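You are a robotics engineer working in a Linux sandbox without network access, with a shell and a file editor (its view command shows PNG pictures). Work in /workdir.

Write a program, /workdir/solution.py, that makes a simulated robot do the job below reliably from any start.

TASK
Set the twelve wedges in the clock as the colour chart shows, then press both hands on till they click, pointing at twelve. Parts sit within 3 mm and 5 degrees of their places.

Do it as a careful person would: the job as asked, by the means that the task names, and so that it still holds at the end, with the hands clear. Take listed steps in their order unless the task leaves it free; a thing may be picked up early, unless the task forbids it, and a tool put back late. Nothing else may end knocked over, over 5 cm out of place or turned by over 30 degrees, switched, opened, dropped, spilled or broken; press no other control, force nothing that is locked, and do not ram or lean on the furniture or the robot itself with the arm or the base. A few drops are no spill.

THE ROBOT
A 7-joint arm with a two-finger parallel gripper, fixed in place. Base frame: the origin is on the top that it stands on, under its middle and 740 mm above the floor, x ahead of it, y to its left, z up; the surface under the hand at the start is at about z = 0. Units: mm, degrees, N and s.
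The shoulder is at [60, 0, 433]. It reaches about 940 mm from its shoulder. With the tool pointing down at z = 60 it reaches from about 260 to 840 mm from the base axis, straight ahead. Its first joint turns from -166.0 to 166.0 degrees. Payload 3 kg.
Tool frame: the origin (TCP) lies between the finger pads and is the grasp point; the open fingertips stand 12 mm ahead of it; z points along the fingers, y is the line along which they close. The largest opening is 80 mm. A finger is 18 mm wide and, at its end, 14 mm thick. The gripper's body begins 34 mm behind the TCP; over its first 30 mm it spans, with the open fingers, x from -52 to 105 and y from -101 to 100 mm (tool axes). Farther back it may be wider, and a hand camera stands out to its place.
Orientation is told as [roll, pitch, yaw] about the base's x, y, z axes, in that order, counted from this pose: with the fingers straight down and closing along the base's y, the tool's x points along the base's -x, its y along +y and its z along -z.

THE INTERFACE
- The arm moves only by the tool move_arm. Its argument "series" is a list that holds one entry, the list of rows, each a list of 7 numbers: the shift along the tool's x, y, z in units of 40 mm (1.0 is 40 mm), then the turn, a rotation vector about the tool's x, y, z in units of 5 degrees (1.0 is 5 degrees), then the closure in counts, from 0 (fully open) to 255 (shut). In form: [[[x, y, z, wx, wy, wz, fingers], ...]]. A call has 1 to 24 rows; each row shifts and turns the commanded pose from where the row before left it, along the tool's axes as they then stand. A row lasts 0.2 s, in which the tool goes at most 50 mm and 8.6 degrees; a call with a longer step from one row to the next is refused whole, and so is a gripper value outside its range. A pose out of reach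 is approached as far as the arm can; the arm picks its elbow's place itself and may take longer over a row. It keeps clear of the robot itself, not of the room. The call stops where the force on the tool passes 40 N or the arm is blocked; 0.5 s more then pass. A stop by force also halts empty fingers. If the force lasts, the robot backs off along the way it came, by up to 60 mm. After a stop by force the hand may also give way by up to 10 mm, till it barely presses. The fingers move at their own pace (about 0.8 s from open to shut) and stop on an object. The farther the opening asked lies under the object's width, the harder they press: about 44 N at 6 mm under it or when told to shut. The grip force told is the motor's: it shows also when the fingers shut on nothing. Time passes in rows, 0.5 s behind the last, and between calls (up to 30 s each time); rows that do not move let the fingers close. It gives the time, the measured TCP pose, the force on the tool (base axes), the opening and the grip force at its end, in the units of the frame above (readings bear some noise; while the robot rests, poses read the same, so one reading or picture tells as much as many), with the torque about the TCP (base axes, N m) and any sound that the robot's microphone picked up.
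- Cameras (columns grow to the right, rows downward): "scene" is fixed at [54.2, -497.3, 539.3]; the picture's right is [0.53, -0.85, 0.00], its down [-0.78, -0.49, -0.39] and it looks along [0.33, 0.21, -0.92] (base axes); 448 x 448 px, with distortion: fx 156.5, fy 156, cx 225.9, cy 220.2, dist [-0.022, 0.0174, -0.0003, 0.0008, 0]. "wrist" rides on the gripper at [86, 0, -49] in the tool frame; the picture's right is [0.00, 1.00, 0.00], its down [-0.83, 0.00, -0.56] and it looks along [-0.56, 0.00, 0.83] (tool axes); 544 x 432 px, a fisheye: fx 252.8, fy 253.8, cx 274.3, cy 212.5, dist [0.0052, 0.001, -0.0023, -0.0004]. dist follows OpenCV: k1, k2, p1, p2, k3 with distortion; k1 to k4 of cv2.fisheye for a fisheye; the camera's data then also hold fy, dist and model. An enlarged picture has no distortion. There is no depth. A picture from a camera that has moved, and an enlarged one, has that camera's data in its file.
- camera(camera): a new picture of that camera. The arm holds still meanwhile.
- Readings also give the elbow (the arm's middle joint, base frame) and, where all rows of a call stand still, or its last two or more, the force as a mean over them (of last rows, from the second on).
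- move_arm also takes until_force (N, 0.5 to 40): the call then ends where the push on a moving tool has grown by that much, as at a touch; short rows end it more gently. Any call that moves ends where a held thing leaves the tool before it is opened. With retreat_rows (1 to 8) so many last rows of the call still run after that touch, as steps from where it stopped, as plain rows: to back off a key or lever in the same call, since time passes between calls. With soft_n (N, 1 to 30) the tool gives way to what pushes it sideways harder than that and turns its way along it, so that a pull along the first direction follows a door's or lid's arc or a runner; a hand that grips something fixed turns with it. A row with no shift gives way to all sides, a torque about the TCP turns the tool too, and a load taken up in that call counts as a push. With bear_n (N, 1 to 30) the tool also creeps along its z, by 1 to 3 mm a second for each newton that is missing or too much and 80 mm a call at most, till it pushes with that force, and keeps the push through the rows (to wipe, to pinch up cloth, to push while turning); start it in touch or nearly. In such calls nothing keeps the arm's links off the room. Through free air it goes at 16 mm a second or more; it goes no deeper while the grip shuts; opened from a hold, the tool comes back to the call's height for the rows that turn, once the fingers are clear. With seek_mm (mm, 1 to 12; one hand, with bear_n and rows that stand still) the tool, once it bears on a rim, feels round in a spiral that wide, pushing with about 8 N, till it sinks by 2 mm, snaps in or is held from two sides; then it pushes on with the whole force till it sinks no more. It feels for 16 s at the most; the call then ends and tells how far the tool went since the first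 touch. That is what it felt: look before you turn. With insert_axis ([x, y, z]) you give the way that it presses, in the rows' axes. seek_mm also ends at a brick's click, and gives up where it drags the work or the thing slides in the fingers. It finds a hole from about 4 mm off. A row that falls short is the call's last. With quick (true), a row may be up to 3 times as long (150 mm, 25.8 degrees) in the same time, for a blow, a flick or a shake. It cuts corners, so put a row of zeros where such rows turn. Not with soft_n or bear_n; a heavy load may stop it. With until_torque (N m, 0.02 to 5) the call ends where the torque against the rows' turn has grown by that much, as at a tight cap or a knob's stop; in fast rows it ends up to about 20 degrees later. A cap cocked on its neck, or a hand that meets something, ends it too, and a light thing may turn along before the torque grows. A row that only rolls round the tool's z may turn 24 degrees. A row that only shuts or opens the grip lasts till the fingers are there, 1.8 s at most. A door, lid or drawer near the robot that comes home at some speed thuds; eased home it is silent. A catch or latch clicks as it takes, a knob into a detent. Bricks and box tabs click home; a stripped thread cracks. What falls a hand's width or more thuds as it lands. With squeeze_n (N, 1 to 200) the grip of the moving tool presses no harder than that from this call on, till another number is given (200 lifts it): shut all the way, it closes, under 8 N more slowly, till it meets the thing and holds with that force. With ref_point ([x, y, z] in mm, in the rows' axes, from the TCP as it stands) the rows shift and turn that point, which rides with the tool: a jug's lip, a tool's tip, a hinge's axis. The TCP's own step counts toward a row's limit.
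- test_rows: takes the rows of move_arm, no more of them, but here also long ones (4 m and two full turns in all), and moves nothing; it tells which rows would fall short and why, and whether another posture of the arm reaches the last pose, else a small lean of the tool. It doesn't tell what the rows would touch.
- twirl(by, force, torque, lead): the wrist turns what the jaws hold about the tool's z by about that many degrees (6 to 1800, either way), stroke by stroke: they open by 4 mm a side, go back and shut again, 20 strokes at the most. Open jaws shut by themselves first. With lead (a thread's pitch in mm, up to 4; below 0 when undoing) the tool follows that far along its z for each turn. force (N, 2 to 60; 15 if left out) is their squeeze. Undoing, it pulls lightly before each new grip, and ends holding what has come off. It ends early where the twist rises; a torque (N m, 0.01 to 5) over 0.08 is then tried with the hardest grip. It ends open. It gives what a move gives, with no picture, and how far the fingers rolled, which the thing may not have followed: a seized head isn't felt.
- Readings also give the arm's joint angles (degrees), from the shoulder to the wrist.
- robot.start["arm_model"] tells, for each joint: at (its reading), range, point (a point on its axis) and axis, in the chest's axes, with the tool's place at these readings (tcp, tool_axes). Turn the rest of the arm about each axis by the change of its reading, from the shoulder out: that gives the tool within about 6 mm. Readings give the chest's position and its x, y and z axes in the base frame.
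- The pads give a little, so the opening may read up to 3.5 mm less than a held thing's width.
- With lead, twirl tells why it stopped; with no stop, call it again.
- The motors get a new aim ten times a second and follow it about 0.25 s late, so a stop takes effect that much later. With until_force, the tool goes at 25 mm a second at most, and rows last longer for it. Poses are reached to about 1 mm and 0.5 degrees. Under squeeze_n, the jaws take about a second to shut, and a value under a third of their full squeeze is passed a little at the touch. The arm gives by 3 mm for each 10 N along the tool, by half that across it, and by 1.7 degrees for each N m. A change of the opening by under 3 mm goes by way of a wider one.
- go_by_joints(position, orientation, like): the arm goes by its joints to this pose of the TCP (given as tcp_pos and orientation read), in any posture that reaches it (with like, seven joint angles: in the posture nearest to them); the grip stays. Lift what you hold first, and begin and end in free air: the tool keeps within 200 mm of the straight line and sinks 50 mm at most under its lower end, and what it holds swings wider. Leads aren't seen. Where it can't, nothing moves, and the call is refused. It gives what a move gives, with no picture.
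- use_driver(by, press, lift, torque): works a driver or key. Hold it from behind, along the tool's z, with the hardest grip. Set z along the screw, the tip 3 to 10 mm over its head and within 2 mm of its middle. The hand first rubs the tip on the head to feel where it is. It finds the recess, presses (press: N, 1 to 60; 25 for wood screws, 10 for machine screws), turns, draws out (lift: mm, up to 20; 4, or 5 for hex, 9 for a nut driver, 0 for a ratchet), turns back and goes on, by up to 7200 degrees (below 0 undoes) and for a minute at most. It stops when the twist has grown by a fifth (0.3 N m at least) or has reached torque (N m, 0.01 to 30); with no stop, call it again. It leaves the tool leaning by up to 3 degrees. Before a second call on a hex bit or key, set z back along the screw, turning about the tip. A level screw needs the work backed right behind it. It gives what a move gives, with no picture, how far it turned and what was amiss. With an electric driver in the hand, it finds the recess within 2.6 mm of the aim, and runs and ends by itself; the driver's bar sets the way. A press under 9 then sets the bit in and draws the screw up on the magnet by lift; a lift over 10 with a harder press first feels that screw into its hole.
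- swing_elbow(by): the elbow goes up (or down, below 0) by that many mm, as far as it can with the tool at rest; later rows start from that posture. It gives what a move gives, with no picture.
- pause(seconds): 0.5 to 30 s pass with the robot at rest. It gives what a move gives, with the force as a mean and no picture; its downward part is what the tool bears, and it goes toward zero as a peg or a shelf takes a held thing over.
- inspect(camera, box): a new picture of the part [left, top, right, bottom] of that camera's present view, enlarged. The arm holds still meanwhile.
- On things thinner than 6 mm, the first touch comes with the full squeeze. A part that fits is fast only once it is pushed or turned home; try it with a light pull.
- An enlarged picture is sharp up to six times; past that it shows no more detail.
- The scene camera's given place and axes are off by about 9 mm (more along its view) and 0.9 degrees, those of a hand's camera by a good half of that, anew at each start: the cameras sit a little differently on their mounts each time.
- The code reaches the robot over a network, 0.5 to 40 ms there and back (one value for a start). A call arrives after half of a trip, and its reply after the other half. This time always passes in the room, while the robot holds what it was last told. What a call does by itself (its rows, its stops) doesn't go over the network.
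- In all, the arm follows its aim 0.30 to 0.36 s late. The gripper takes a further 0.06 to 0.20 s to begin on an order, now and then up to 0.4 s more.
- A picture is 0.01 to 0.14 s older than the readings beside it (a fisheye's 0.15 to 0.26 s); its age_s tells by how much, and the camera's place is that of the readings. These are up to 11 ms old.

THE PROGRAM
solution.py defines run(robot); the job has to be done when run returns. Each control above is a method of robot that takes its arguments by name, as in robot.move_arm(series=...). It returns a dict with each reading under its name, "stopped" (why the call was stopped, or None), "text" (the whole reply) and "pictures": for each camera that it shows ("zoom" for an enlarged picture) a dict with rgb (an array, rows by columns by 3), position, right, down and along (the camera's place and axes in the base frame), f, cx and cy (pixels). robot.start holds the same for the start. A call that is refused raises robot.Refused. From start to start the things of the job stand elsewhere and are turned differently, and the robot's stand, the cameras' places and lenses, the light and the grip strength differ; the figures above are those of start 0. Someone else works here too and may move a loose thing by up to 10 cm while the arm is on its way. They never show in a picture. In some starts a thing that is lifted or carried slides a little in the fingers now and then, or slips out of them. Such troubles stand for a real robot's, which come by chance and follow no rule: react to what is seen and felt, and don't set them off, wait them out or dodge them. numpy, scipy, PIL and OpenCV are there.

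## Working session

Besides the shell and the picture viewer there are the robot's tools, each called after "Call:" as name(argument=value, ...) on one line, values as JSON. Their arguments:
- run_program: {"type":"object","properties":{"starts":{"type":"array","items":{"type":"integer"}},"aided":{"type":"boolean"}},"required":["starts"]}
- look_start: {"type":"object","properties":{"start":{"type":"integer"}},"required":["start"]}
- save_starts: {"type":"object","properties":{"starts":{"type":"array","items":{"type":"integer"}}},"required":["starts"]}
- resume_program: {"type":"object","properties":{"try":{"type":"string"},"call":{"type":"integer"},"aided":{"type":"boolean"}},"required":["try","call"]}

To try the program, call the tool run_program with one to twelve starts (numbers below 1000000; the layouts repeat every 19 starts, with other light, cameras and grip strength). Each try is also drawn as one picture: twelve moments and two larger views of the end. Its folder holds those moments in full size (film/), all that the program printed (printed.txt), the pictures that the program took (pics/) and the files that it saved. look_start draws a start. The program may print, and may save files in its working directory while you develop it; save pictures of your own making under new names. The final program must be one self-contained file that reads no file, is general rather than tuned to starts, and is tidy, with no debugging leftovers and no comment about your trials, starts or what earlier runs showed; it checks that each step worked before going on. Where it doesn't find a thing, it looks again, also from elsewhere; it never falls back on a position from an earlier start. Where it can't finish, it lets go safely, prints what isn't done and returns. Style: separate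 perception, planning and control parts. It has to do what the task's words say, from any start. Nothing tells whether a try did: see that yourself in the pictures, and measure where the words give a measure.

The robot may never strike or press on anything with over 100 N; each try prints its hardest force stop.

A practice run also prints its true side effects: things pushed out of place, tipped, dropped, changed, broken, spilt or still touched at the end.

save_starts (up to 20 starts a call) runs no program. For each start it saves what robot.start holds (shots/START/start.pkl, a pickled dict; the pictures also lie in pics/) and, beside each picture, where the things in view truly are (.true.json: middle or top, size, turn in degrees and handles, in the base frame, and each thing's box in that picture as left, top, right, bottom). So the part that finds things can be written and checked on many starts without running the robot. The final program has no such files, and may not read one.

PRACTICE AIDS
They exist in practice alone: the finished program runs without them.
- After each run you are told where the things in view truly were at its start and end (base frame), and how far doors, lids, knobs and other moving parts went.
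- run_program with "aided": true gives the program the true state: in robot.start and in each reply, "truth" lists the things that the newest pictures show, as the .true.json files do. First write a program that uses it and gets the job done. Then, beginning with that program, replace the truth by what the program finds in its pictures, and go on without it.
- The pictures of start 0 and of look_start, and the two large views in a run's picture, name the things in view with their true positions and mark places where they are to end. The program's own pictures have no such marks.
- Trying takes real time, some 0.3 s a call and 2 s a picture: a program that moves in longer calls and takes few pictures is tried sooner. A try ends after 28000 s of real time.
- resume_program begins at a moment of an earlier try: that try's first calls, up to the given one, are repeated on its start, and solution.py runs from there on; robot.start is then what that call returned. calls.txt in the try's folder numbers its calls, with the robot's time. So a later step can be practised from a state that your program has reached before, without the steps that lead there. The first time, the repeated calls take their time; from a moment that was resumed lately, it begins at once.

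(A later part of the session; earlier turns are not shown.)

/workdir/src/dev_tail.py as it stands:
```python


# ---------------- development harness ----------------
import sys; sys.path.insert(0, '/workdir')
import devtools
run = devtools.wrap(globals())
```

```bash
cd /workdir && ls && cat build.sh && cat dev.json && wc -l src/*
```

```text
__pycache__
build.sh
dev.json
devlib.py
devtools.py
fitdial.py
fitdial2.py
mont.py
montage.py
pics
runs
shots
sol.py
solution.py
src
start0
t_cal.py
t_common.py
t_dial.py
t_map.py
t_parts.py
t_pockets.py
t_scr.py
t_x.py
tri.py
v
#!/bin/bash
cd /workdir; cat src/[1-8]*.py > sol.py
if [ "$1" = dev ]; then cat sol.py src/dev_tail.py > solution.py; elif [ "$1" = final ]; then cp sol.py solution.py; fi
{"max_parts":3}
  285 src/10_geometry.py
  688 src/20_perception.py
  511 src/30_planning.py
  550 src/40_control.py
    6 src/dev_tail.py
 2040 total
```

```bash
cd /workdir && cat src/10_geometry.py && cat devtools.py src/dev_tail.py
```

```text
"""Sets the twelve wedges of the clock as the colour chart shows and presses both hands on.

The file has four parts: geometry (frames, solids, the shapes of the things), perception
(pictures to poses and colours), planning (postures, clearances, grips, paths) and control
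(the arm's moves and the job itself). Lengths are in mm, angles in degrees, poses are 4 x 4.
"""
import contextlib
import itertools
from dataclasses import dataclass, field
from functools import cached_property, lru_cache

import cv2
import numpy as np
from scipy import ndimage
from scipy.optimize import linear_sum_assignment
from scipy.spatial import ConvexHull
from scipy.spatial.transform import Rotation

# ======================================================================================
# Geometry
# ======================================================================================

X, Y, Z = np.eye(3)


def unit(vectors):
    return vectors / (np.linalg.norm(vectors, axis=-1, keepdims=True) + 1e-12)


def dot(a, b):
    return np.einsum("...i,...i->...", a, b)


def turn(axis, degrees):
    """Rotation matrix about a unit axis."""
    return cv2.Rodrigues(np.radians(degrees) * np.asarray(axis, float))[0]


def rotation_vector(matrix):
    return Rotation.from_matrix(matrix).as_rotvec(degrees=True)


def angle_between(a, b):
    return float(np.degrees(np.arccos(np.clip(dot(unit(a), unit(b)), -1, 1))))


def frame(rotation=np.eye(3), origin=(0, 0, 0)):
    pose = np.eye(4)
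    pose[:3, :3], pose[:3, 3] = rotation, origin
    return pose


def level_frame(x, y, z, yaw):
    return frame(turn(Z, yaw), (x, y, z))


def inverse(pose):
    return frame(pose[:3, :3].T, -pose[:3, :3].T @ pose[:3, 3])


def apply(pose, points):
    return np.asarray(points) @ pose[:3, :3].T + pose[:3, 3]


def shifted(pose, offset):
    return frame(pose[:3, :3], pose[:3, 3] + offset)


def nudge(twist):
    """The small pose made of a shift (mm) and a rotation vector (radians)."""
    return frame(cv2.Rodrigues(np.array(twist[3:], float))[0], twist[:3])


def twist_of(pose):
    return np.r_[pose[:3, 3], np.radians(rotation_vector(pose[:3, :3]))]


def blend(a, b, share):
    """The pose that lies the given share of the way from a to b."""
    return a @ nudge(share * twist_of(inverse(a) @ b))


def yaw_of(pose):
    return float(np.degrees(np.arctan2(pose[1, 0], pose[0, 0])))


def circle(radius, count=24):
    angles = np.arange(count) * 2 * np.pi / count
    return radius * np.c_[np.cos(angles), np.sin(angles)]


def at_height(points, z):
    points = np.asarray(points, float)
    return np.concatenate([points, np.full(points.shape[:-1] + (1,), z)], axis=-1)


class Solid:
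    """A convex body."""

    def __init__(self, corners, planes=None):
        self.corners = np.asarray(corners, float)
        if planes is None:
            planes = np.unique(ConvexHull(self.corners).equations.round(5), axis=0)
        self.planes = planes

    @classmethod
    def box(cls, xs, ys, zs):
        return cls(list(itertools.product(xs, ys, zs)))

    @classmethod
    def prism(cls, polygon, bottom, top):
        return cls(np.r_[at_height(polygon, bottom), at_height(polygon, top)])

    def placed(self, pose):
        normals = self.planes[:, :3] @ pose[:3, :3].T
        planes = np.c_[normals, self.planes[:, 3] - normals @ pose[:3, 3]]
        return Solid(apply(pose, self.corners), planes)

    def grown(self, by):
        return Solid(self.corners, self.planes - [0, 0, 0, by])

    def distance(self, points):
        """A lower bound of each point's distance; below zero inside."""
        return (self.planes[:, :3] @ points.T + self.planes[:, 3:]).max(axis=0)

    def hides(self, eye, points):
        """For each point, whether the body lies between it and the eye."""
        height = self.planes[:, :3] @ eye + self.planes[:, 3]
        rate = self.planes[:, :3] @ (points - eye).T
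        rate[np.abs(rate) < 1e-9] = 1e-9
        crossing = -height[:, None] / rate
        enter = np.where(rate < 0, crossing, 0).max(axis=0)
        leave = np.where(rate > 0, crossing, 1).min(axis=0)
        return np.maximum(enter, 0) < np.minimum(leave, 1)

    def skin(self, spacing):
        """Points spread over the surface."""
        points = []
        for triangle in self.corners[ConvexHull(self.corners).simplices]:
            longest = np.linalg.norm(triangle - np.roll(triangle, 1, axis=0), axis=1).max()
            n = int(np.ceil(longest / spacing))
            shares = [(i, j, n - i - j) for i in range(n + 1) for j in range(n + 1 - i)]
            points.append(np.array(shares) @ triangle / n)
        points = np.concatenate([self.corners] + points)
        on_edge = (np.abs(points @ self.planes[:, :3].T + self.planes[:, 3]) < 0.01).sum(axis=1)
        points = points[np.argsort(-on_edge, kind="stable")]
        return points[np.unique(np.round(points / spacing), axis=0, return_index=True)[1]]


class Outline:
    """Points along the edges of a thing, by which it is matched with pictures.

    Each point has its edge's direction, the normals of the two faces that meet there, the
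    edge's rounding, a weight for where it bounds the thing in the picture (rim), one for where
    it runs across it (crease), and whether the picture is darker on its outer side (shade).
    """

    def __init__(self, table):
        self.table = np.asarray(table, float).reshape(-1, 16)
        self.points, self.along, self.first, self.second = np.split(self.table[:, :12], 4, axis=1)
        self.rounding, self.rim, self.crease, self.shade = self.table[:, 12:].T

    def __add__(self, other):
        return Outline(np.r_[self.table, other.table])

    def placed(self, pose, weight=1.0):
        axes = [v @ pose[:3, :3].T for v in (self.along, self.first, self.second)]
        rest = self.table[:, 12:] * [1, weight, weight, 1]
        return Outline(np.hstack([apply(pose, self.points), *axes, rest]))

    @classmethod
    def line(cls, a, b, first, second, spacing, rounding=0.0, rim=1.0, crease=1.0, shade=0.0):
        count = max(1, round(np.linalg.norm(b - a) / spacing) - 1)
        return cls([[*(a + share * (b - a)), *unit(b - a), *first, *second, rounding, rim, crease, shade]
                    for share in np.arange(1, count + 1) / (count + 1)])

    @classmethod
    def loop(cls, polygon, z, face, spacing, **style):
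        """The edges of a level face that looks up (face 1) or down (-1); corners go anticlockwise."""
        corners = at_height(polygon, z)
        return sum((cls.line(a, b, face * Z, unit(np.cross(b - a, Z)), spacing, **style)
                    for a, b in zip(corners, np.roll(corners, -1, axis=0))), cls([]))

    @classmethod
    def prism(cls, polygon, bottom, top, spacing, smooth=False, **style):
        edges = cls.loop(polygon, top, 1, spacing, **style) + cls.loop(polygon, bottom, -1, spacing, **style)
        sides = unit(np.cross(at_height(np.roll(polygon, -1, axis=0) - polygon, 0), Z))
        style = dict(style, crease=0.0) if smooth else style
        for corner, before, after in zip(polygon, np.roll(sides, 1, axis=0), sides):
            edges += cls.line(np.r_[corner, bottom], np.r_[corner, top], before, after, spacing, **style)
        return edges


def trapezoid(near, far, near_half, far_half):
    return np.array([[near, -near_half], [far, -far_half], [far, far_half], [near, near_half]])


@dataclass(eq=False)
class Shape:
    """A kind of part: its solids, its outline, and the rotations that leave it unchanged."""
    name: str
    solids: list
    outline: Outline
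    middle: np.ndarray
    symmetries: tuple = (np.eye(4),)

    def __post_init__(self):
        self.corners = np.concatenate([solid.corners for solid in self.solids])


# A wedge's origin is its middle, with x from the narrow end to the wide one.
WEDGE_LENGTH, WEDGE_HEIGHT, WEDGE_NARROW, WEDGE_WIDE = 43.7, 22.0, 19.4, 35.6
WEDGE_FACE = trapezoid(-WEDGE_LENGTH / 2, WEDGE_LENGTH / 2, WEDGE_NARROW / 2, WEDGE_WIDE / 2)
WEDGE = Shape("wedge", [Solid.prism(WEDGE_FACE, -11, 11)],
              Outline.prism(trapezoid(-20.85, 20.85, 8.87, 16.6), -10, 10, 3.0, rounding=1.0, crease=0.3),
              np.zeros(3), (np.eye(4), frame(turn(X, 180))))

# A clock hand's origin is the middle of its hub's underside, with x along the blade.
HUB_RADIUS, HUB_HEIGHT = 9.0, 12.0


def clock_hand(name, shoulder, half_width, tip, top_ring):
    blade = np.array([[8.3, -3.5], [shoulder, -half_width], [tip, 0], [shoulder, half_width], [8.3, 3.5]])
    outline = (Outline.prism(circle(HUB_RADIUS), 0, HUB_HEIGHT, 2.0, smooth=True, crease=0.2)
               + Outline.loop(circle(top_ring, 16), HUB_HEIGHT, 1, 3.0, rim=0.2, crease=0.2)
               + Outline.prism(blade, 0, 1.6, 2.0, crease=0.0))
    solids = [Solid.prism(circle(HUB_RADIUS, 12), 0, HUB_HEIGHT), Solid.prism(blade, 0, 1.6)]
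    return Shape(name, solids, outline, HUB_HEIGHT / 2 * Z)


HOUR_HAND = clock_hand("hour hand", 25.1, 6.25, 35.6, 4.2)
MINUTE_HAND = clock_hand("minute hand", 34.1, 4.0, 48.6, 7.0)

# The dial's origin is on the table under its post, with x towards twelve.
HOURS = range(1, 13)
DIAL_RADIUS, DIAL_FACE, POCKET_FLOOR, POCKET_RADIUS, NUMERAL_RADIUS = 128.0, 25.5, 20.0, 92.95, 56.0
NUT_TOP, SLEEVE_TOP, PIN_TOP = 29.0, 41.0, 50.0
DIAL_BODY = Solid.prism(circle(DIAL_RADIUS + 1), 0, DIAL_FACE)
DIAL_POST = Solid.prism(circle(4.2, 8), DIAL_FACE, PIN_TOP)
DIAL_RIM = Outline.loop(circle(DIAL_RADIUS - 1.1, 90), DIAL_FACE, 1, 9.0, rim=0.3, crease=0.0)
POCKET_RIM = Outline.loop(trapezoid(70.66, 115.2, 10.3, 18.23)[::-1], DIAL_FACE, 1, 4.0, shade=1.0)
POST_OUTLINE = (Outline.prism(circle(4.0, 16), NUT_TOP, SLEEVE_TOP, 2.0, smooth=True, crease=0.3)
                + Outline.prism(circle(2.0, 12), SLEEVE_TOP, PIN_TOP, 2.0, smooth=True, crease=0.0))


def hour_frame(hour):
    return level_frame(0, 0, 0, -30 * hour)


def pocket_seat(hour):
    """Where the wedge of that hour belongs, in the dial's frame."""
    return hour_frame(hour) @ frame(origin=(POCKET_RADIUS, 0, POCKET_FLOOR + WEDGE_HEIGHT / 2))


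# The chart is a propped card. Its origin is on the table under its middle; its printed side faces -y.
CHART_BODY = Solid([[x, y, z] for x in (-210, 210) for y, z in ((-97, 0), (-97, 4), (53, 265), (60, 265), (97, 0))])
CHART_FACE = frame(turn(X, 60), (0, -20.5, 132.5))
CHART_DIAL = CHART_FACE @ level_frame(-69.5, -17.5, 0, 90)
CHART_OUTLINE = sum((Outline.loop(trapezoid(67, 110.5, 10.7, 17.7), 0, 1, 7.0).placed(CHART_DIAL @ hour_frame(hour))
                     for hour in HOURS), Outline.loop(trapezoid(-210, 210, 150, 150), 0, 1, 15.0).placed(CHART_FACE))

BOARD_HEIGHT, CLUTTER_HEIGHT = 8.0, 65.0

# The robot's own stand, in the base frame, and its hand, in the tool frame.
PLATE = Solid.box((-230, 145), (-129, 215), (65, 100))
STAND = [PLATE, Solid.prism(circle(111), 0, 65), Solid.prism(circle(74) + (60, 0), 100, 520),
         Solid.prism(circle(30, 8) + (-185, 178), 100, 1200)]
DOWN = np.diag([-1.0, 1.0, -1.0])
LENS, LENS_AXIS = np.array([86.0, 0.0, -49.0]), unit(np.array([-0.56, 0.0, 0.83]))
WIDEST_GAP, FINGERTIP = 80.0, 12.0
PALM = Solid([[sx * x, sy * y, z] for sx in (-1, 1) for sy in (-1, 1)
              for x, y, z in ((18, 60, -34), (13, 101, -34), (31, 60, -75), (22, 102, -75), (31, 60, -100), (22, 102, -100))])
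GRIPPER_BODY = [PALM, Solid.box((-52, 0), (-15, 15), (-90, -45)), Solid.box((0, 106), (-15, 15), (-85, -43)),
                Solid.prism(circle(45, 12), -215, -100), Solid.box((-30, 30), (-92, 102), (-135, -100)),
                Solid.box((-30, 30), (-70, 0), (-170, -135))]


def finger_solids(gap):
    solids = []
    for side in (-1, 1):
        def ring(half_width, thickness, z):
            return [[x, side * (gap / 2 + y), z] for x in (-half_width, half_width) for y in (0, thickness)]
        solids += [Solid(ring(9, 14, FINGERTIP) + ring(9, 14, -6)),
                   Solid(ring(9, 14, -6) + ring(14, 21, -15) + ring(14, 26, -34))]
    return solids
"""Dev only: records every call to rec.pkl and traces the Job's steps into trace.txt."""
import pickle,time,traceback,functools,os,json,numpy as np
class Halt(Exception): pass
class Rec:
    def __init__(s,robot,log):
        s._r=robot; s.Refused=robot.Refused; s.start=robot.start; s._f=open('rec.pkl','wb'); pickle.dump(('start',{},robot.start),s._f); s._log=log; s.n=0; s.clock=0
    def __getattr__(s,name):
        def call(**k):
            s.n+=1
            try: r=getattr(s._r,name)(**k)
            except s.Refused as e:
                pickle.dump((name,k,('refused',str(e))),s._f); s._log(f'!REFUSED {name} {e}'); raise
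            pickle.dump((name,k,r),s._f); s._f.flush(); s.clock=r.get('clock',s.clock)
            h=[l for l in r['text'].split('\n') if l.startswith('heard') or 'out of reach' in l or 'fall short' in l]
            if r.get('stopped') or h: s._log(f"  ~{name} {(r.get('stopped') or '')[:70]} {str(h)[:200] if h else ''} {r.get('tcp_pos')} F{r.get('contact_force')}")
            return r
        return call
def instrument(G,log):
    def f(v):
        if isinstance(v,G['Part']): return v.name
        if isinstance(v,G['Fit']): return f'Fit({v.score:.2f},{v.count:.0f})'
        if isinstance(v,G['Pick']): return f"Pick(w{v.grip.width:.0f} open{v.opening:.0f} lean{G['lean_of'](v.tool):.0f} at{v.tool[:3,3].round()})"
        if isinstance(v,G['Put']): return f"Put(lean{G['lean_of'](v.tool):.0f})"
        if isinstance(v,G['Shape']): return v.name
        if isinstance(v,np.ndarray): return str((v[:3,3] if v.shape==(4,4) else v).round(1))
        if isinstance(v,(tuple,list)): return '['+','.join(f(x) for x in v[:6])+']'
        if isinstance(v,G['View']): return 'V'
        return str(round(v,2) if isinstance(v,float) else v)[:30]
    def tr(owner,name,post=None,pre=True):
        fn=owner[name] if isinstance(owner,dict) else getattr(owner,name)
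        @functools.wraps(fn)
        def w(*a,**k):
            args=' '.join(f(x) for x in (a if isinstance(owner,dict) else a[1:]))
            if pre: log(f'>{name} {args}')
            r=fn(*a,**k); t=post(r,*a) if post else f(r)
            if t not in(None,'None'): log(f'  <{name} {t}')
            return r
        if isinstance(owner,dict): owner[name]=w
        else: setattr(owner,name,w)
    J=G['Job']; tw=lambda T:(lambda t:np.r_[t[:3],np.degrees(t[3:])].round(2))(G['twist_of'](T))
    for n in ('examine','look_for_lost','lay_down','find_dial_again','back_off','pick_up','search'): tr(J,n)
    tr(J,'travel',lambda r,*a:None if r else 'FAILED '+f(a[1]),False)
    tr(J,'next_step',None,False); tr(J,'still_there',lambda r,*a:None if r else 'NO',False)
    tr(J,'tune_camera',lambda r,j:f'{tw(j.camera.mount)} {(j.camera.lens*1000).round(1)} dial {f(j.scene.dial)} {G["yaw_of"](j.scene.dial):.1f}',False)
    tr(G,'fit_held',lambda r,v,s,t,ih,sc:f'{f(r)} d{tw(r.pose@G["inverse"](ih))}',False)
    tr(G,'fit_dial',lambda r,v,d,*a:f'{f(r)} d{tw(G["inverse"](d)@r.pose)[[0,1,2,5]]}',False)
    tr(G,'find_parts',lambda r,*a:' '.join(f'{p.shape.name[:3]}{p.middle.round()}t{G["angle_between"](p.pose[:3,2],G["Z"]):.0f}s{p.score:.2f}' for p in r),False)
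    tr(J,'lower_into',lambda r,j,put,e,a:f'err{(j.arm.tool@j.in_hand-put.tool@j.in_hand)[:3,3].round(2)} rot{tw(G["inverse"](put.tool)@j.arm.tool)[3:]} lean{G["lean_of"](put.tool):.0f} aside{a[:2].round(1)}',False)
    tr(J,'settle',lambda r,j,put:f'{r} h{j.height_over(put):.1f}',False)
    tr(J,'check_seated',lambda r,j,p:f'{p.name} fitted={p in j.scene.fitted} {tw(G["inverse"](j.scene.seat(p))@p.pose)}',False)
    fp=G['fit_part']
    def fit_part(views,shape,pose,*a,**k):
        r=fp(views,shape,pose,*a,**k)
        if len(views)==1: log(f'  <fit_part {f(r)} d{tw(G["inverse"](pose)@r.pose)}')
        return r
    G['fit_part']=fit_part
    tr(G['Arm'],'shut',lambda r,a,w:f'{r} gap {a.gap} for {w:.1f}',False)
def wrap(G):
    run=G['run']
    def dev_run(robot):
        t0=time.time(); out=open('trace.txt','w'); rec=None
        def log(s): out.write(f'{rec.n if rec else 0:4d} {rec.clock if rec else 0:5.0f} {time.time()-t0:5.0f} {s}\n'); out.flush()
        rec=Rec(robot,log); instrument(G,log)
        cfg=json.load(open('/workdir/dev.json')) if os.path.exists('/workdir/dev.json') else {}
        if cfg.get('survey_only'): G['Job'].fit_and_check=lambda *a:None
        if cfg.get('max_parts'):
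            ns=G['Job'].next_step; cnt=[0]
            def next_step(j,p):
                cnt[0]+=1
                if cnt[0]>cfg['max_parts']: raise G['Stuck']('dev limit')
                return ns(j,p)
            G['Job'].next_step=next_step
        try: run(rec)
        except Exception: log(traceback.format_exc()); print(traceback.format_exc()[-500:])
        log('end'); print(f'calls {rec.n} sim {rec.clock:.0f} real {time.time()-t0:.0f} cpu {time.process_time():.0f}')
    return dev_run


# ---------------- development harness ----------------
import sys; sys.path.insert(0, '/workdir')
import devtools
run = devtools.wrap(globals())
```

```bash
cd /workdir && sed -n 1,360p src/20_perception.py
```

```text
# ======================================================================================
# Perception
# ======================================================================================

TABLE_COLOUR = np.array([0.82, 1.0, 0.86])
WOOD_BRIGHTNESS, CHART_TAN = 1.6, 1.4  # against the table's green in the same light


class Camera:
    """What is learnt about the wrist camera: its true place on the mount, its lens and its colour cast."""

    def __init__(self):
        self.mount = np.eye(4)
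        self.lens = np.zeros(3)  # errors of the principal point and of the focal length, in focal lengths
        self.balance = np.ones(3)


class Colours:
    """A picture's pixels sorted into table, wood and the rest. `light` is 1 for the lit table's green."""

    def __init__(self, rgb):
        rgb = cv2.GaussianBlur(np.asarray(rgb, np.float32), (0, 0), 0.8)
        self.hue, self.saturation, value = cv2.split(cv2.cvtColor(rgb + 2, cv2.COLOR_RGB2HSV))
        self.table = self.within(108, 160) & (self.saturation > 0.1) & (self.saturation < 0.31)
        self.wood = self.within(28, 44) & (self.saturation > 0.27) & (self.saturation < 0.55)
        levels = np.r_[value[self.table], value[self.wood] / WOOD_BRIGHTNESS]
        self.exposure = np.percentile(levels, 60) if len(levels) > 500 else 128.0
        self.light = value / self.exposure
        self.table &= self.light > 0.3
        self.wood &= self.light > 0.55
        self.ground_light = (self.light * (self.table + self.wood / WOOD_BRIGHTNESS)).astype(np.float32)
        shade = self.within(44, 160) & (self.saturation > 0.12) & (self.saturation < 0.42) & (self.light < 1.15)
        self.other = ~(self.table | self.wood | shade)
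        self.paper = (self.saturation < 0.16) & (self.light > 0.8) & ~self.table

    def within(self, low, high):
        return (self.hue - low) % 360 < high - low


def balance_on_table(views, camera):
    """Takes the colour cast out by the table's known green."""
    rgb = np.concatenate([view.rgb[view.open_pixels] for view in views]) + 2
    tint = np.log(rgb / rgb[:, 1:2])
    green = np.log(TABLE_COLOUR)
    for width in (0.2, 0.12, 0.08, 0.06):
        near = np.abs(tint - green).max(axis=1) < width
        near &= tint[:, 0] + tint[:, 2] < -0.2
        green = np.median(tint[near], axis=0) if near.any() else green
    camera.balance = TABLE_COLOUR / np.exp(green)


class View:
    """One picture, with the solids that are known to stand in its way."""

    def __init__(self, picture, camera, screens=()):
        axes = np.c_[picture["right"], picture["down"], picture["along"]]
        self.told = frame(Rotation.from_matrix(axes).as_matrix(), picture["position"])
        self.camera, self.screens = camera, list(screens)
        self.rgb = np.asarray(picture["rgb"], np.float32)
        self.fisheye = np.asarray(picture["dist"], float) if picture.get("model") == "fisheye" else None
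        self.told_focal = np.array([picture["f"], picture.get("fy", picture["f"])])
        self.told_centre = np.array([picture["cx"], picture["cy"]]) - (0 if self.fisheye is None else 0.5)

    @property
    def focal(self):
        return self.told_focal * (1 + self.camera.lens[2])

    @property
    def centre(self):
        return self.told_centre + self.told_focal * self.camera.lens[:2]

    @property
    def pose(self):
        return self.told @ self.camera.mount

    @property
    def eye(self):
        return self.pose[:3, 3]

    def project(self, points):
        local = apply(inverse(self.pose), points)
        if self.fisheye is None:
            return local[..., :2] / np.maximum(local[..., 2:], 1e-3) * self.focal + self.centre
        aside = np.linalg.norm(local[..., :2], axis=-1, keepdims=True) + 1e-9
        angle = np.arctan2(aside, local[..., 2:])
        bent = angle * np.polyval(np.r_[self.fisheye[::-1], 1], np.minimum(angle, 1.3) ** 2)
        return local[..., :2] * bent / aside * self.focal + self.centre

    def rays(self, pixels):
        plane = (np.asarray(pixels, float) - self.centre) / self.focal
        if self.fisheye is not None:
            bent = np.linalg.norm(plane, axis=-1, keepdims=True) + 1e-9
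            angle = bent / np.polyval(np.r_[self.fisheye[::-1], 1], bent ** 2)
            plane = plane * np.tan(np.minimum(angle, 1.5)) / bent
        return unit(at_height(plane, 1.0)) @ self.pose[:3, :3].T

    def meet_level(self, pixels, z):
        rays = self.rays(pixels)
        return self.eye + rays * (z - self.eye[2]) / np.minimum(rays[..., 2:], -0.05)

    def shows(self, points, border=3, screens=()):
        """For each point, whether it lies in the picture and behind no known solid."""
        pixels = self.project(points)
        seen = ((pixels > border) & (pixels < np.array(self.rgb.shape[1::-1]) - 1 - border)).all(axis=1)
        if self.fisheye is not None:
            seen &= np.linalg.norm((pixels - self.centre) / self.focal, axis=1) < 1.04
        eye = self.eye
        for solid in [*self.screens, *screens]:
            if seen.any():
                seen[seen] = ~solid.hides(eye, points[seen])
        return seen

    @cached_property
    def colours(self):
        return Colours(self.rgb * self.camera.balance)

    @cached_property
    def open_pixels(self):
        """Mask of the pixels that look past the robot."""
        rows, columns = self.rgb.shape[:2]
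        pixels = np.stack(np.meshgrid(np.arange(1.5, columns, 4), np.arange(1.5, rows, 4)), axis=-1)
        seen = self.shows(self.eye + 1500 * self.rays(pixels.reshape(-1, 2)), border=0).reshape(pixels.shape[:2])
        return np.pad((cv2.resize(seen.astype(np.float32), (columns, rows)) > 0.9)[1:-1, 1:-1], 1)

    def pixels_behind(self, solids):
        """Mask of the pixels that the solids cover."""
        mask = np.zeros(self.rgb.shape[:2], np.uint8)
        for solid in solids:
            corners = solid.corners
            points = np.concatenate([corners * (1 - share) + corner * share
                                     for corner in corners[::len(corners) // 12 + 1] for share in (0, 0.25, 0.5)])
            points = points[dot(unit(points - self.eye), self.pose[:3, 2]) > 0.2]
            if len(points) > 2:
                cv2.fillConvexPoly(mask, cv2.convexHull(self.project(points).round().astype(np.int32)), 1)
        return mask > 0

    def sample(self, image, points):
        """The image's values where the points appear."""
        pixels = self.project(points).astype(np.float32)
        rows = pixels.reshape(len(pixels), -1, 2)
        values = [cv2.remap(image, rows[i:i + 30000], None, cv2.INTER_LINEAR, borderMode=cv2.BORDER_REPLICATE)
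                  for i in range(0, len(rows), 30000)]
        return np.concatenate(values).reshape(pixels.shape[:-1] + image.shape[2:])


def robot_screens(tool, gap):
    """The parts of the robot that can hide things from the wrist camera."""
    hand = [PALM.grown(2), *(finger.grown(1) for finger in finger_solids(gap))]
    return [solid.placed(tool) for solid in hand] + [solid.grown(4) for solid in STAND]


# ---- Matching outlines with pictures -------------------------------------------------

@dataclass
class Trace:
    """An outline as found in one picture: the picture's edge lies `gap` from each point along `normal`."""
    points: np.ndarray
    normal: np.ndarray
    gap: np.ndarray
    weight: np.ndarray
    contrast: np.ndarray
    pixel: np.ndarray

    def slopes(self, pose):
        """How the gaps close as the outline shifts and turns in the axes of that pose."""
        normal = self.normal @ pose[:3, :3]
        return np.c_[normal, np.cross(apply(inverse(pose), self.points), normal)]

    @property
    def noise(self):
        return 0.1 + 0.6 * self.pixel

    @property
    def agreement(self):
        return self.contrast / (1 + (self.gap / (0.3 + self.pixel)) ** 4)


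def trace_outline(view, outline, reach, screens=()):
    """Searches the picture for the edge that lies within `reach` of each visible point of the outline."""
    rays = unit(outline.points - view.eye)
    facing = -np.c_[dot(outline.first, rays), dot(outline.second, rays)]
    is_rim = (facing > 0).sum(axis=1) == 1
    normal = np.cross(outline.along, rays)
    length = np.linalg.norm(normal, axis=1)
    outward = unit(outline.first + outline.second)
    normal = unit(normal) * np.sign(dot(normal, np.where(outline.shade[:, None] > 0, outline.second, outward)))[:, None]
    is_crease = (facing > 0.15).all(axis=1) | ((outline.shade > 0) & ~is_rim)
    weight = np.minimum(2 * length, 1) * (is_rim * outline.rim + is_crease * outline.crease)
    points = outline.points + outline.rounding[:, None] * np.where(is_rim[:, None], normal, outward)
    keep = weight > 0.05
    keep[keep] = view.shows(points[keep], screens=screens)
    points, normal, weight = points[keep], normal[keep], weight[keep]
    if not keep.any():
        return Trace(points, normal, weight, weight, weight, weight)

    pixel = np.linalg.norm(points - view.eye, axis=1) / view.focal[0]
    step = np.maximum(np.maximum(0.5 * pixel, 0.08), reach / 12)
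    offsets = step[:, None] * np.arange(-17, 18)
    across = points[:, None] + offsets[..., None] * normal[:, None]
    aside = outline.along[keep][:, None] * np.maximum(pixel, 0.4)[:, None, None]
    profile = view.sample(view.rgb, np.stack([across - aside, across, across + aside], axis=1)).mean(axis=1)
    slope = 5 * ndimage.gaussian_filter1d(profile, 2.0, axis=1, order=1, mode="nearest")
    strength = np.where(outline.shade[keep, None] > 0, -slope.sum(axis=2) / 3 ** 0.5, np.linalg.norm(slope, axis=2))
    is_peak = (strength >= np.roll(strength, 1, axis=1)) & (strength > np.roll(strength, -1, axis=1))
    nearness = np.exp(-0.5 * (offsets / np.maximum(reach, 2 * pixel)[:, None]) ** 2)
    merit = is_peak * np.sqrt(np.maximum(strength, 0)) * nearness
    row, best = np.arange(len(points)), merit[:, 3:-3].argmax(axis=1) + 3
    before, peak, after = (strength[row, best + i] for i in (-1, 0, 1))
    fine = np.clip(0.5 * (before - after) / np.minimum(before - 2 * peak + after, -1e-6), -0.5, 0.5)
    contrast = (merit[row, best] > 0) * peak ** 2 / (peak ** 2 + 12.0 ** 2)
    return Trace(points, normal, offsets[row, best] + fine * step, weight, contrast, pixel)


def solve_robustly(slopes, traces, reach, stiffness, strain):
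    """The step that closes the traces' gaps, outliers aside, against springs that are strained already."""
    gap, noise = (np.concatenate([getattr(t, name) for t in traces]) for name in ("gap", "noise"))
    weight = np.concatenate([t.weight * t.contrast for t in traces]) / noise ** 2
    scale = np.maximum(reach / 3, 0.7 * noise)
    step = np.zeros(len(stiffness))
    for width in (3, 2, 1, 1):
        w = weight / (1 + ((gap - slopes @ step) / (width * scale)) ** 2) ** 2
        step = np.linalg.solve(slopes.T * w @ slopes + np.diag(stiffness), slopes.T @ (w * gap) - stiffness * strain)
    return step


def springs(shifts, turns):
    """Stiffnesses for a pose that is known to so many mm and degrees along its own axes."""
    return np.r_[np.broadcast_to(shifts, 3), np.radians(np.broadcast_to(turns, 3))] ** -2.0


@dataclass
class Fit:
    """A pose, the share of the outline that the pictures confirm, and how many points were in view."""
    pose: np.ndarray
    score: float
    count: float


def fit_outline(views, outline, pose, reaches, stiffness=springs(10, 20), own=(), screens=()):
    """Moves an outline onto the edges in the pictures; `own` are solids that move with it and hide parts of it."""
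    start = pose

    def traces_at(reach):
        placed = outline.placed(pose)
        hiding = [*screens, *(solid.placed(pose).grown(-0.6) for solid in own)]
        return [trace_outline(view, placed, reach, hiding) for view in views]

    for reach in reaches:
        traces = traces_at(reach)
        slopes = np.concatenate([t.slopes(pose) for t in traces])
        pose = pose @ nudge(solve_robustly(slopes, traces, reach, stiffness, twist_of(inverse(start) @ pose)))
    traces = traces_at(0.5)
    count = sum(t.weight.sum() for t in traces)
    return Fit(pose, sum((t.weight * t.agreement).sum() for t in traces) / max(count, 1e-6), count)


def fit_part(views, shape, pose, reaches, stiffness=springs(10, 20), screens=()):
    own = shape.solids if len(shape.solids) > 1 else ()
    return fit_outline(views, shape.outline, pose, reaches, stiffness, own, screens)


# ---- The dial ------------------------------------------------------------------------

def dial_outline(fitted=()):
    """The dial's edges, with those of the parts that are fitted to it."""
    outline = DIAL_RIM if any(part.shape is not WEDGE for part in fitted) else DIAL_RIM + POST_OUTLINE
    for hour in set(HOURS) - {part.hour for part in fitted}:
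        outline += POCKET_RIM.placed(hour_frame(hour))
    for part in fitted:
        outline += part.shape.outline.placed(part.on_dial, weight=0.15)
    return outline


def fit_dial(views, dial, fitted, screens, reaches=(2.5, 1.5, 1, 0.6)):
    own = [solid.placed(part.on_dial) for part in fitted for solid in part.shape.solids] + [DIAL_BODY.grown(-1.5)]
    return fit_outline(views, dial_outline(fitted), dial, reaches, springs((5, 5, 0.05), (0.001, 0.001, 3)), own, screens)


def calibrate_on_dial(views, camera, dial):
    """Finds the camera's true mount and lens, together with the dial, from views taken all round it."""
    outline = dial_outline()
    stiffness = np.r_[springs((30, 30, 0.3), (0.001, 0.001, 10)), springs(8, 1), np.array([0.003, 0.003, 0.01]) ** -2]
    for reach in (6, 5, 4, 3, 2, 1.5, 1, 1, 0.7, 0.7):
        traces = [trace_outline(view, outline.placed(dial), reach) for view in views]
        slopes = []
        for trace, view in zip(traces, views):
            by_mount, local = trace.slopes(view.pose), apply(inverse(view.pose), trace.points)
            by_lens = np.c_[by_mount[:, :2] * local[:, 2:], dot(by_mount[:, :2], local[:, :2])]
            slopes.append(np.c_[trace.slopes(dial), -by_mount, by_lens])
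        strain = np.r_[0, 0, dial[2, 3], 0, 0, 0, twist_of(camera.mount), camera.lens]
        step = solve_robustly(np.concatenate(slopes), traces, reach, stiffness, strain)
        dial, camera.mount = dial @ nudge(step[:6]), camera.mount @ nudge(step[6:12])
        camera.lens = camera.lens + step[12:]
    return fit_outline(views, outline, dial, ())


def find_dial(views, screens, around=None):
    """The dial, up to whole hours: twelve evenly spaced patches in a disc of wood. None if there is none."""
    def face_shade(view):
        light = np.where(view.colours.wood, view.colours.light, 0.01).astype(np.float32)
        size = int(30 * view.focal[0] / view.eye[2]) | 1
        shade = np.log(light / cv2.dilate(light, np.ones((size, size), np.uint8)))
        return [np.where(view.colours.wood, np.maximum(shade, -0.5), -0.5), view.colours.wood]

    plan = PlanView(views, DIAL_FACE, face_shade, screens, around)
    shade, wood = plan.layers
    x, y = np.meshgrid(*[np.arange(-43, 44) * plan.CELL] * 2)
    radius, wave = np.hypot(x, y), np.exp(12j * np.arctan2(y, x))

    def mean_over(layer, region, factor=1.0):
        return cv2.filter2D(layer, -1, (region * factor / region.sum()).astype(np.float32))

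    pockets = (radius > 75) & (radius < 111)
    shade = np.where(plan.seen, shade + 0.25, 0).astype(np.float32)
    response = -mean_over(shade, pockets, wave.real) - 1j * mean_over(shade, pockets, wave.imag)
    merit = np.abs(response) * mean_over(wood, radius < 45) * mean_over(wood, (radius > 117) & (radius < 125))
    best = np.unravel_index(merit.argmax(), merit.shape)
    if merit[best] < 0.015:
        return None
    return level_frame(*plan.points[best][:2], 0, np.degrees(np.angle(response[best])) / 12)


def turned_to_twelve(views, dial):
    """The dial's frame turned by whole hours so that its numerals read right."""
    scale, half = 3, 210
    numerals = np.zeros((2 * half, 2 * half), np.uint8)
    for hour in HOURS:
        (width, height), _ = cv2.getTextSize(str(hour), cv2.FONT_HERSHEY_SIMPLEX, 1.55, 5)
        up, left = apply(hour_frame(hour), NUMERAL_RADIUS * scale * X)[:2]
        corner = int(half - left - width / 2), int(half - up + height / 2)
        cv2.putText(numerals, str(hour), corner, cv2.FONT_HERSHEY_SIMPLEX, 1.55, 255, 5)
    left, up = np.meshgrid(*[(half - np.arange(2 * half)) / scale] * 2)
    ring = np.abs(np.hypot(left, up) - NUMERAL_RADIUS) < 11
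    wanted = cv2.GaussianBlur(numerals.astype(np.float32), (0, 0), scale)[ring]
    face = at_height(np.c_[up[ring], left[ring]], DIAL_FACE)
    matches = np.zeros(12)
    for view in views:
        grey = view.rgb[..., 0] + 2
        size = int(5 * view.focal[0] / (view.eye[2] - DIAL_FACE)) | 1
        ink = 1 - grey / cv2.morphologyEx(grey, cv2.MORPH_CLOSE, np.ones((size, size), np.uint8))
        ink = cv2.GaussianBlur(ink * view.open_pixels, (0, 0), size / 5)
        matches += [view.sample(ink, apply(dial @ hour_frame(hour), face)) @ (wanted - wanted.mean()) for hour in HOURS]
    return dial @ hour_frame(HOURS[matches.argmax()])


# ---- The table and what stands on it -------------------------------------------------

class PlanView:
    """Layers made from several pictures, laid on one level and averaged."""
    CELL = 3.0

    def __init__(self, views, z, layers_of, screens=(), around=None):
        low, high = ((-450, -1150), (1150, 1150)) if around is None else (around[:2] - 330, around[:2] + 330)
        self.points = at_height(np.stack(np.meshgrid(*map(np.arange, low, high, [self.CELL] * 2)), axis=-1), z)
        total, weights = 0.0, 1e-6
        for view in views:
            clear = view.open_pixels & ~view.pixels_behind(screens)
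            values = view.sample(np.dstack([clear, *layers_of(view)]).astype(np.float32), self.points)
            weight = (values[..., 0] > 0.99) * (500 / np.linalg.norm(self.points - view.eye, axis=-1)) ** 4
```

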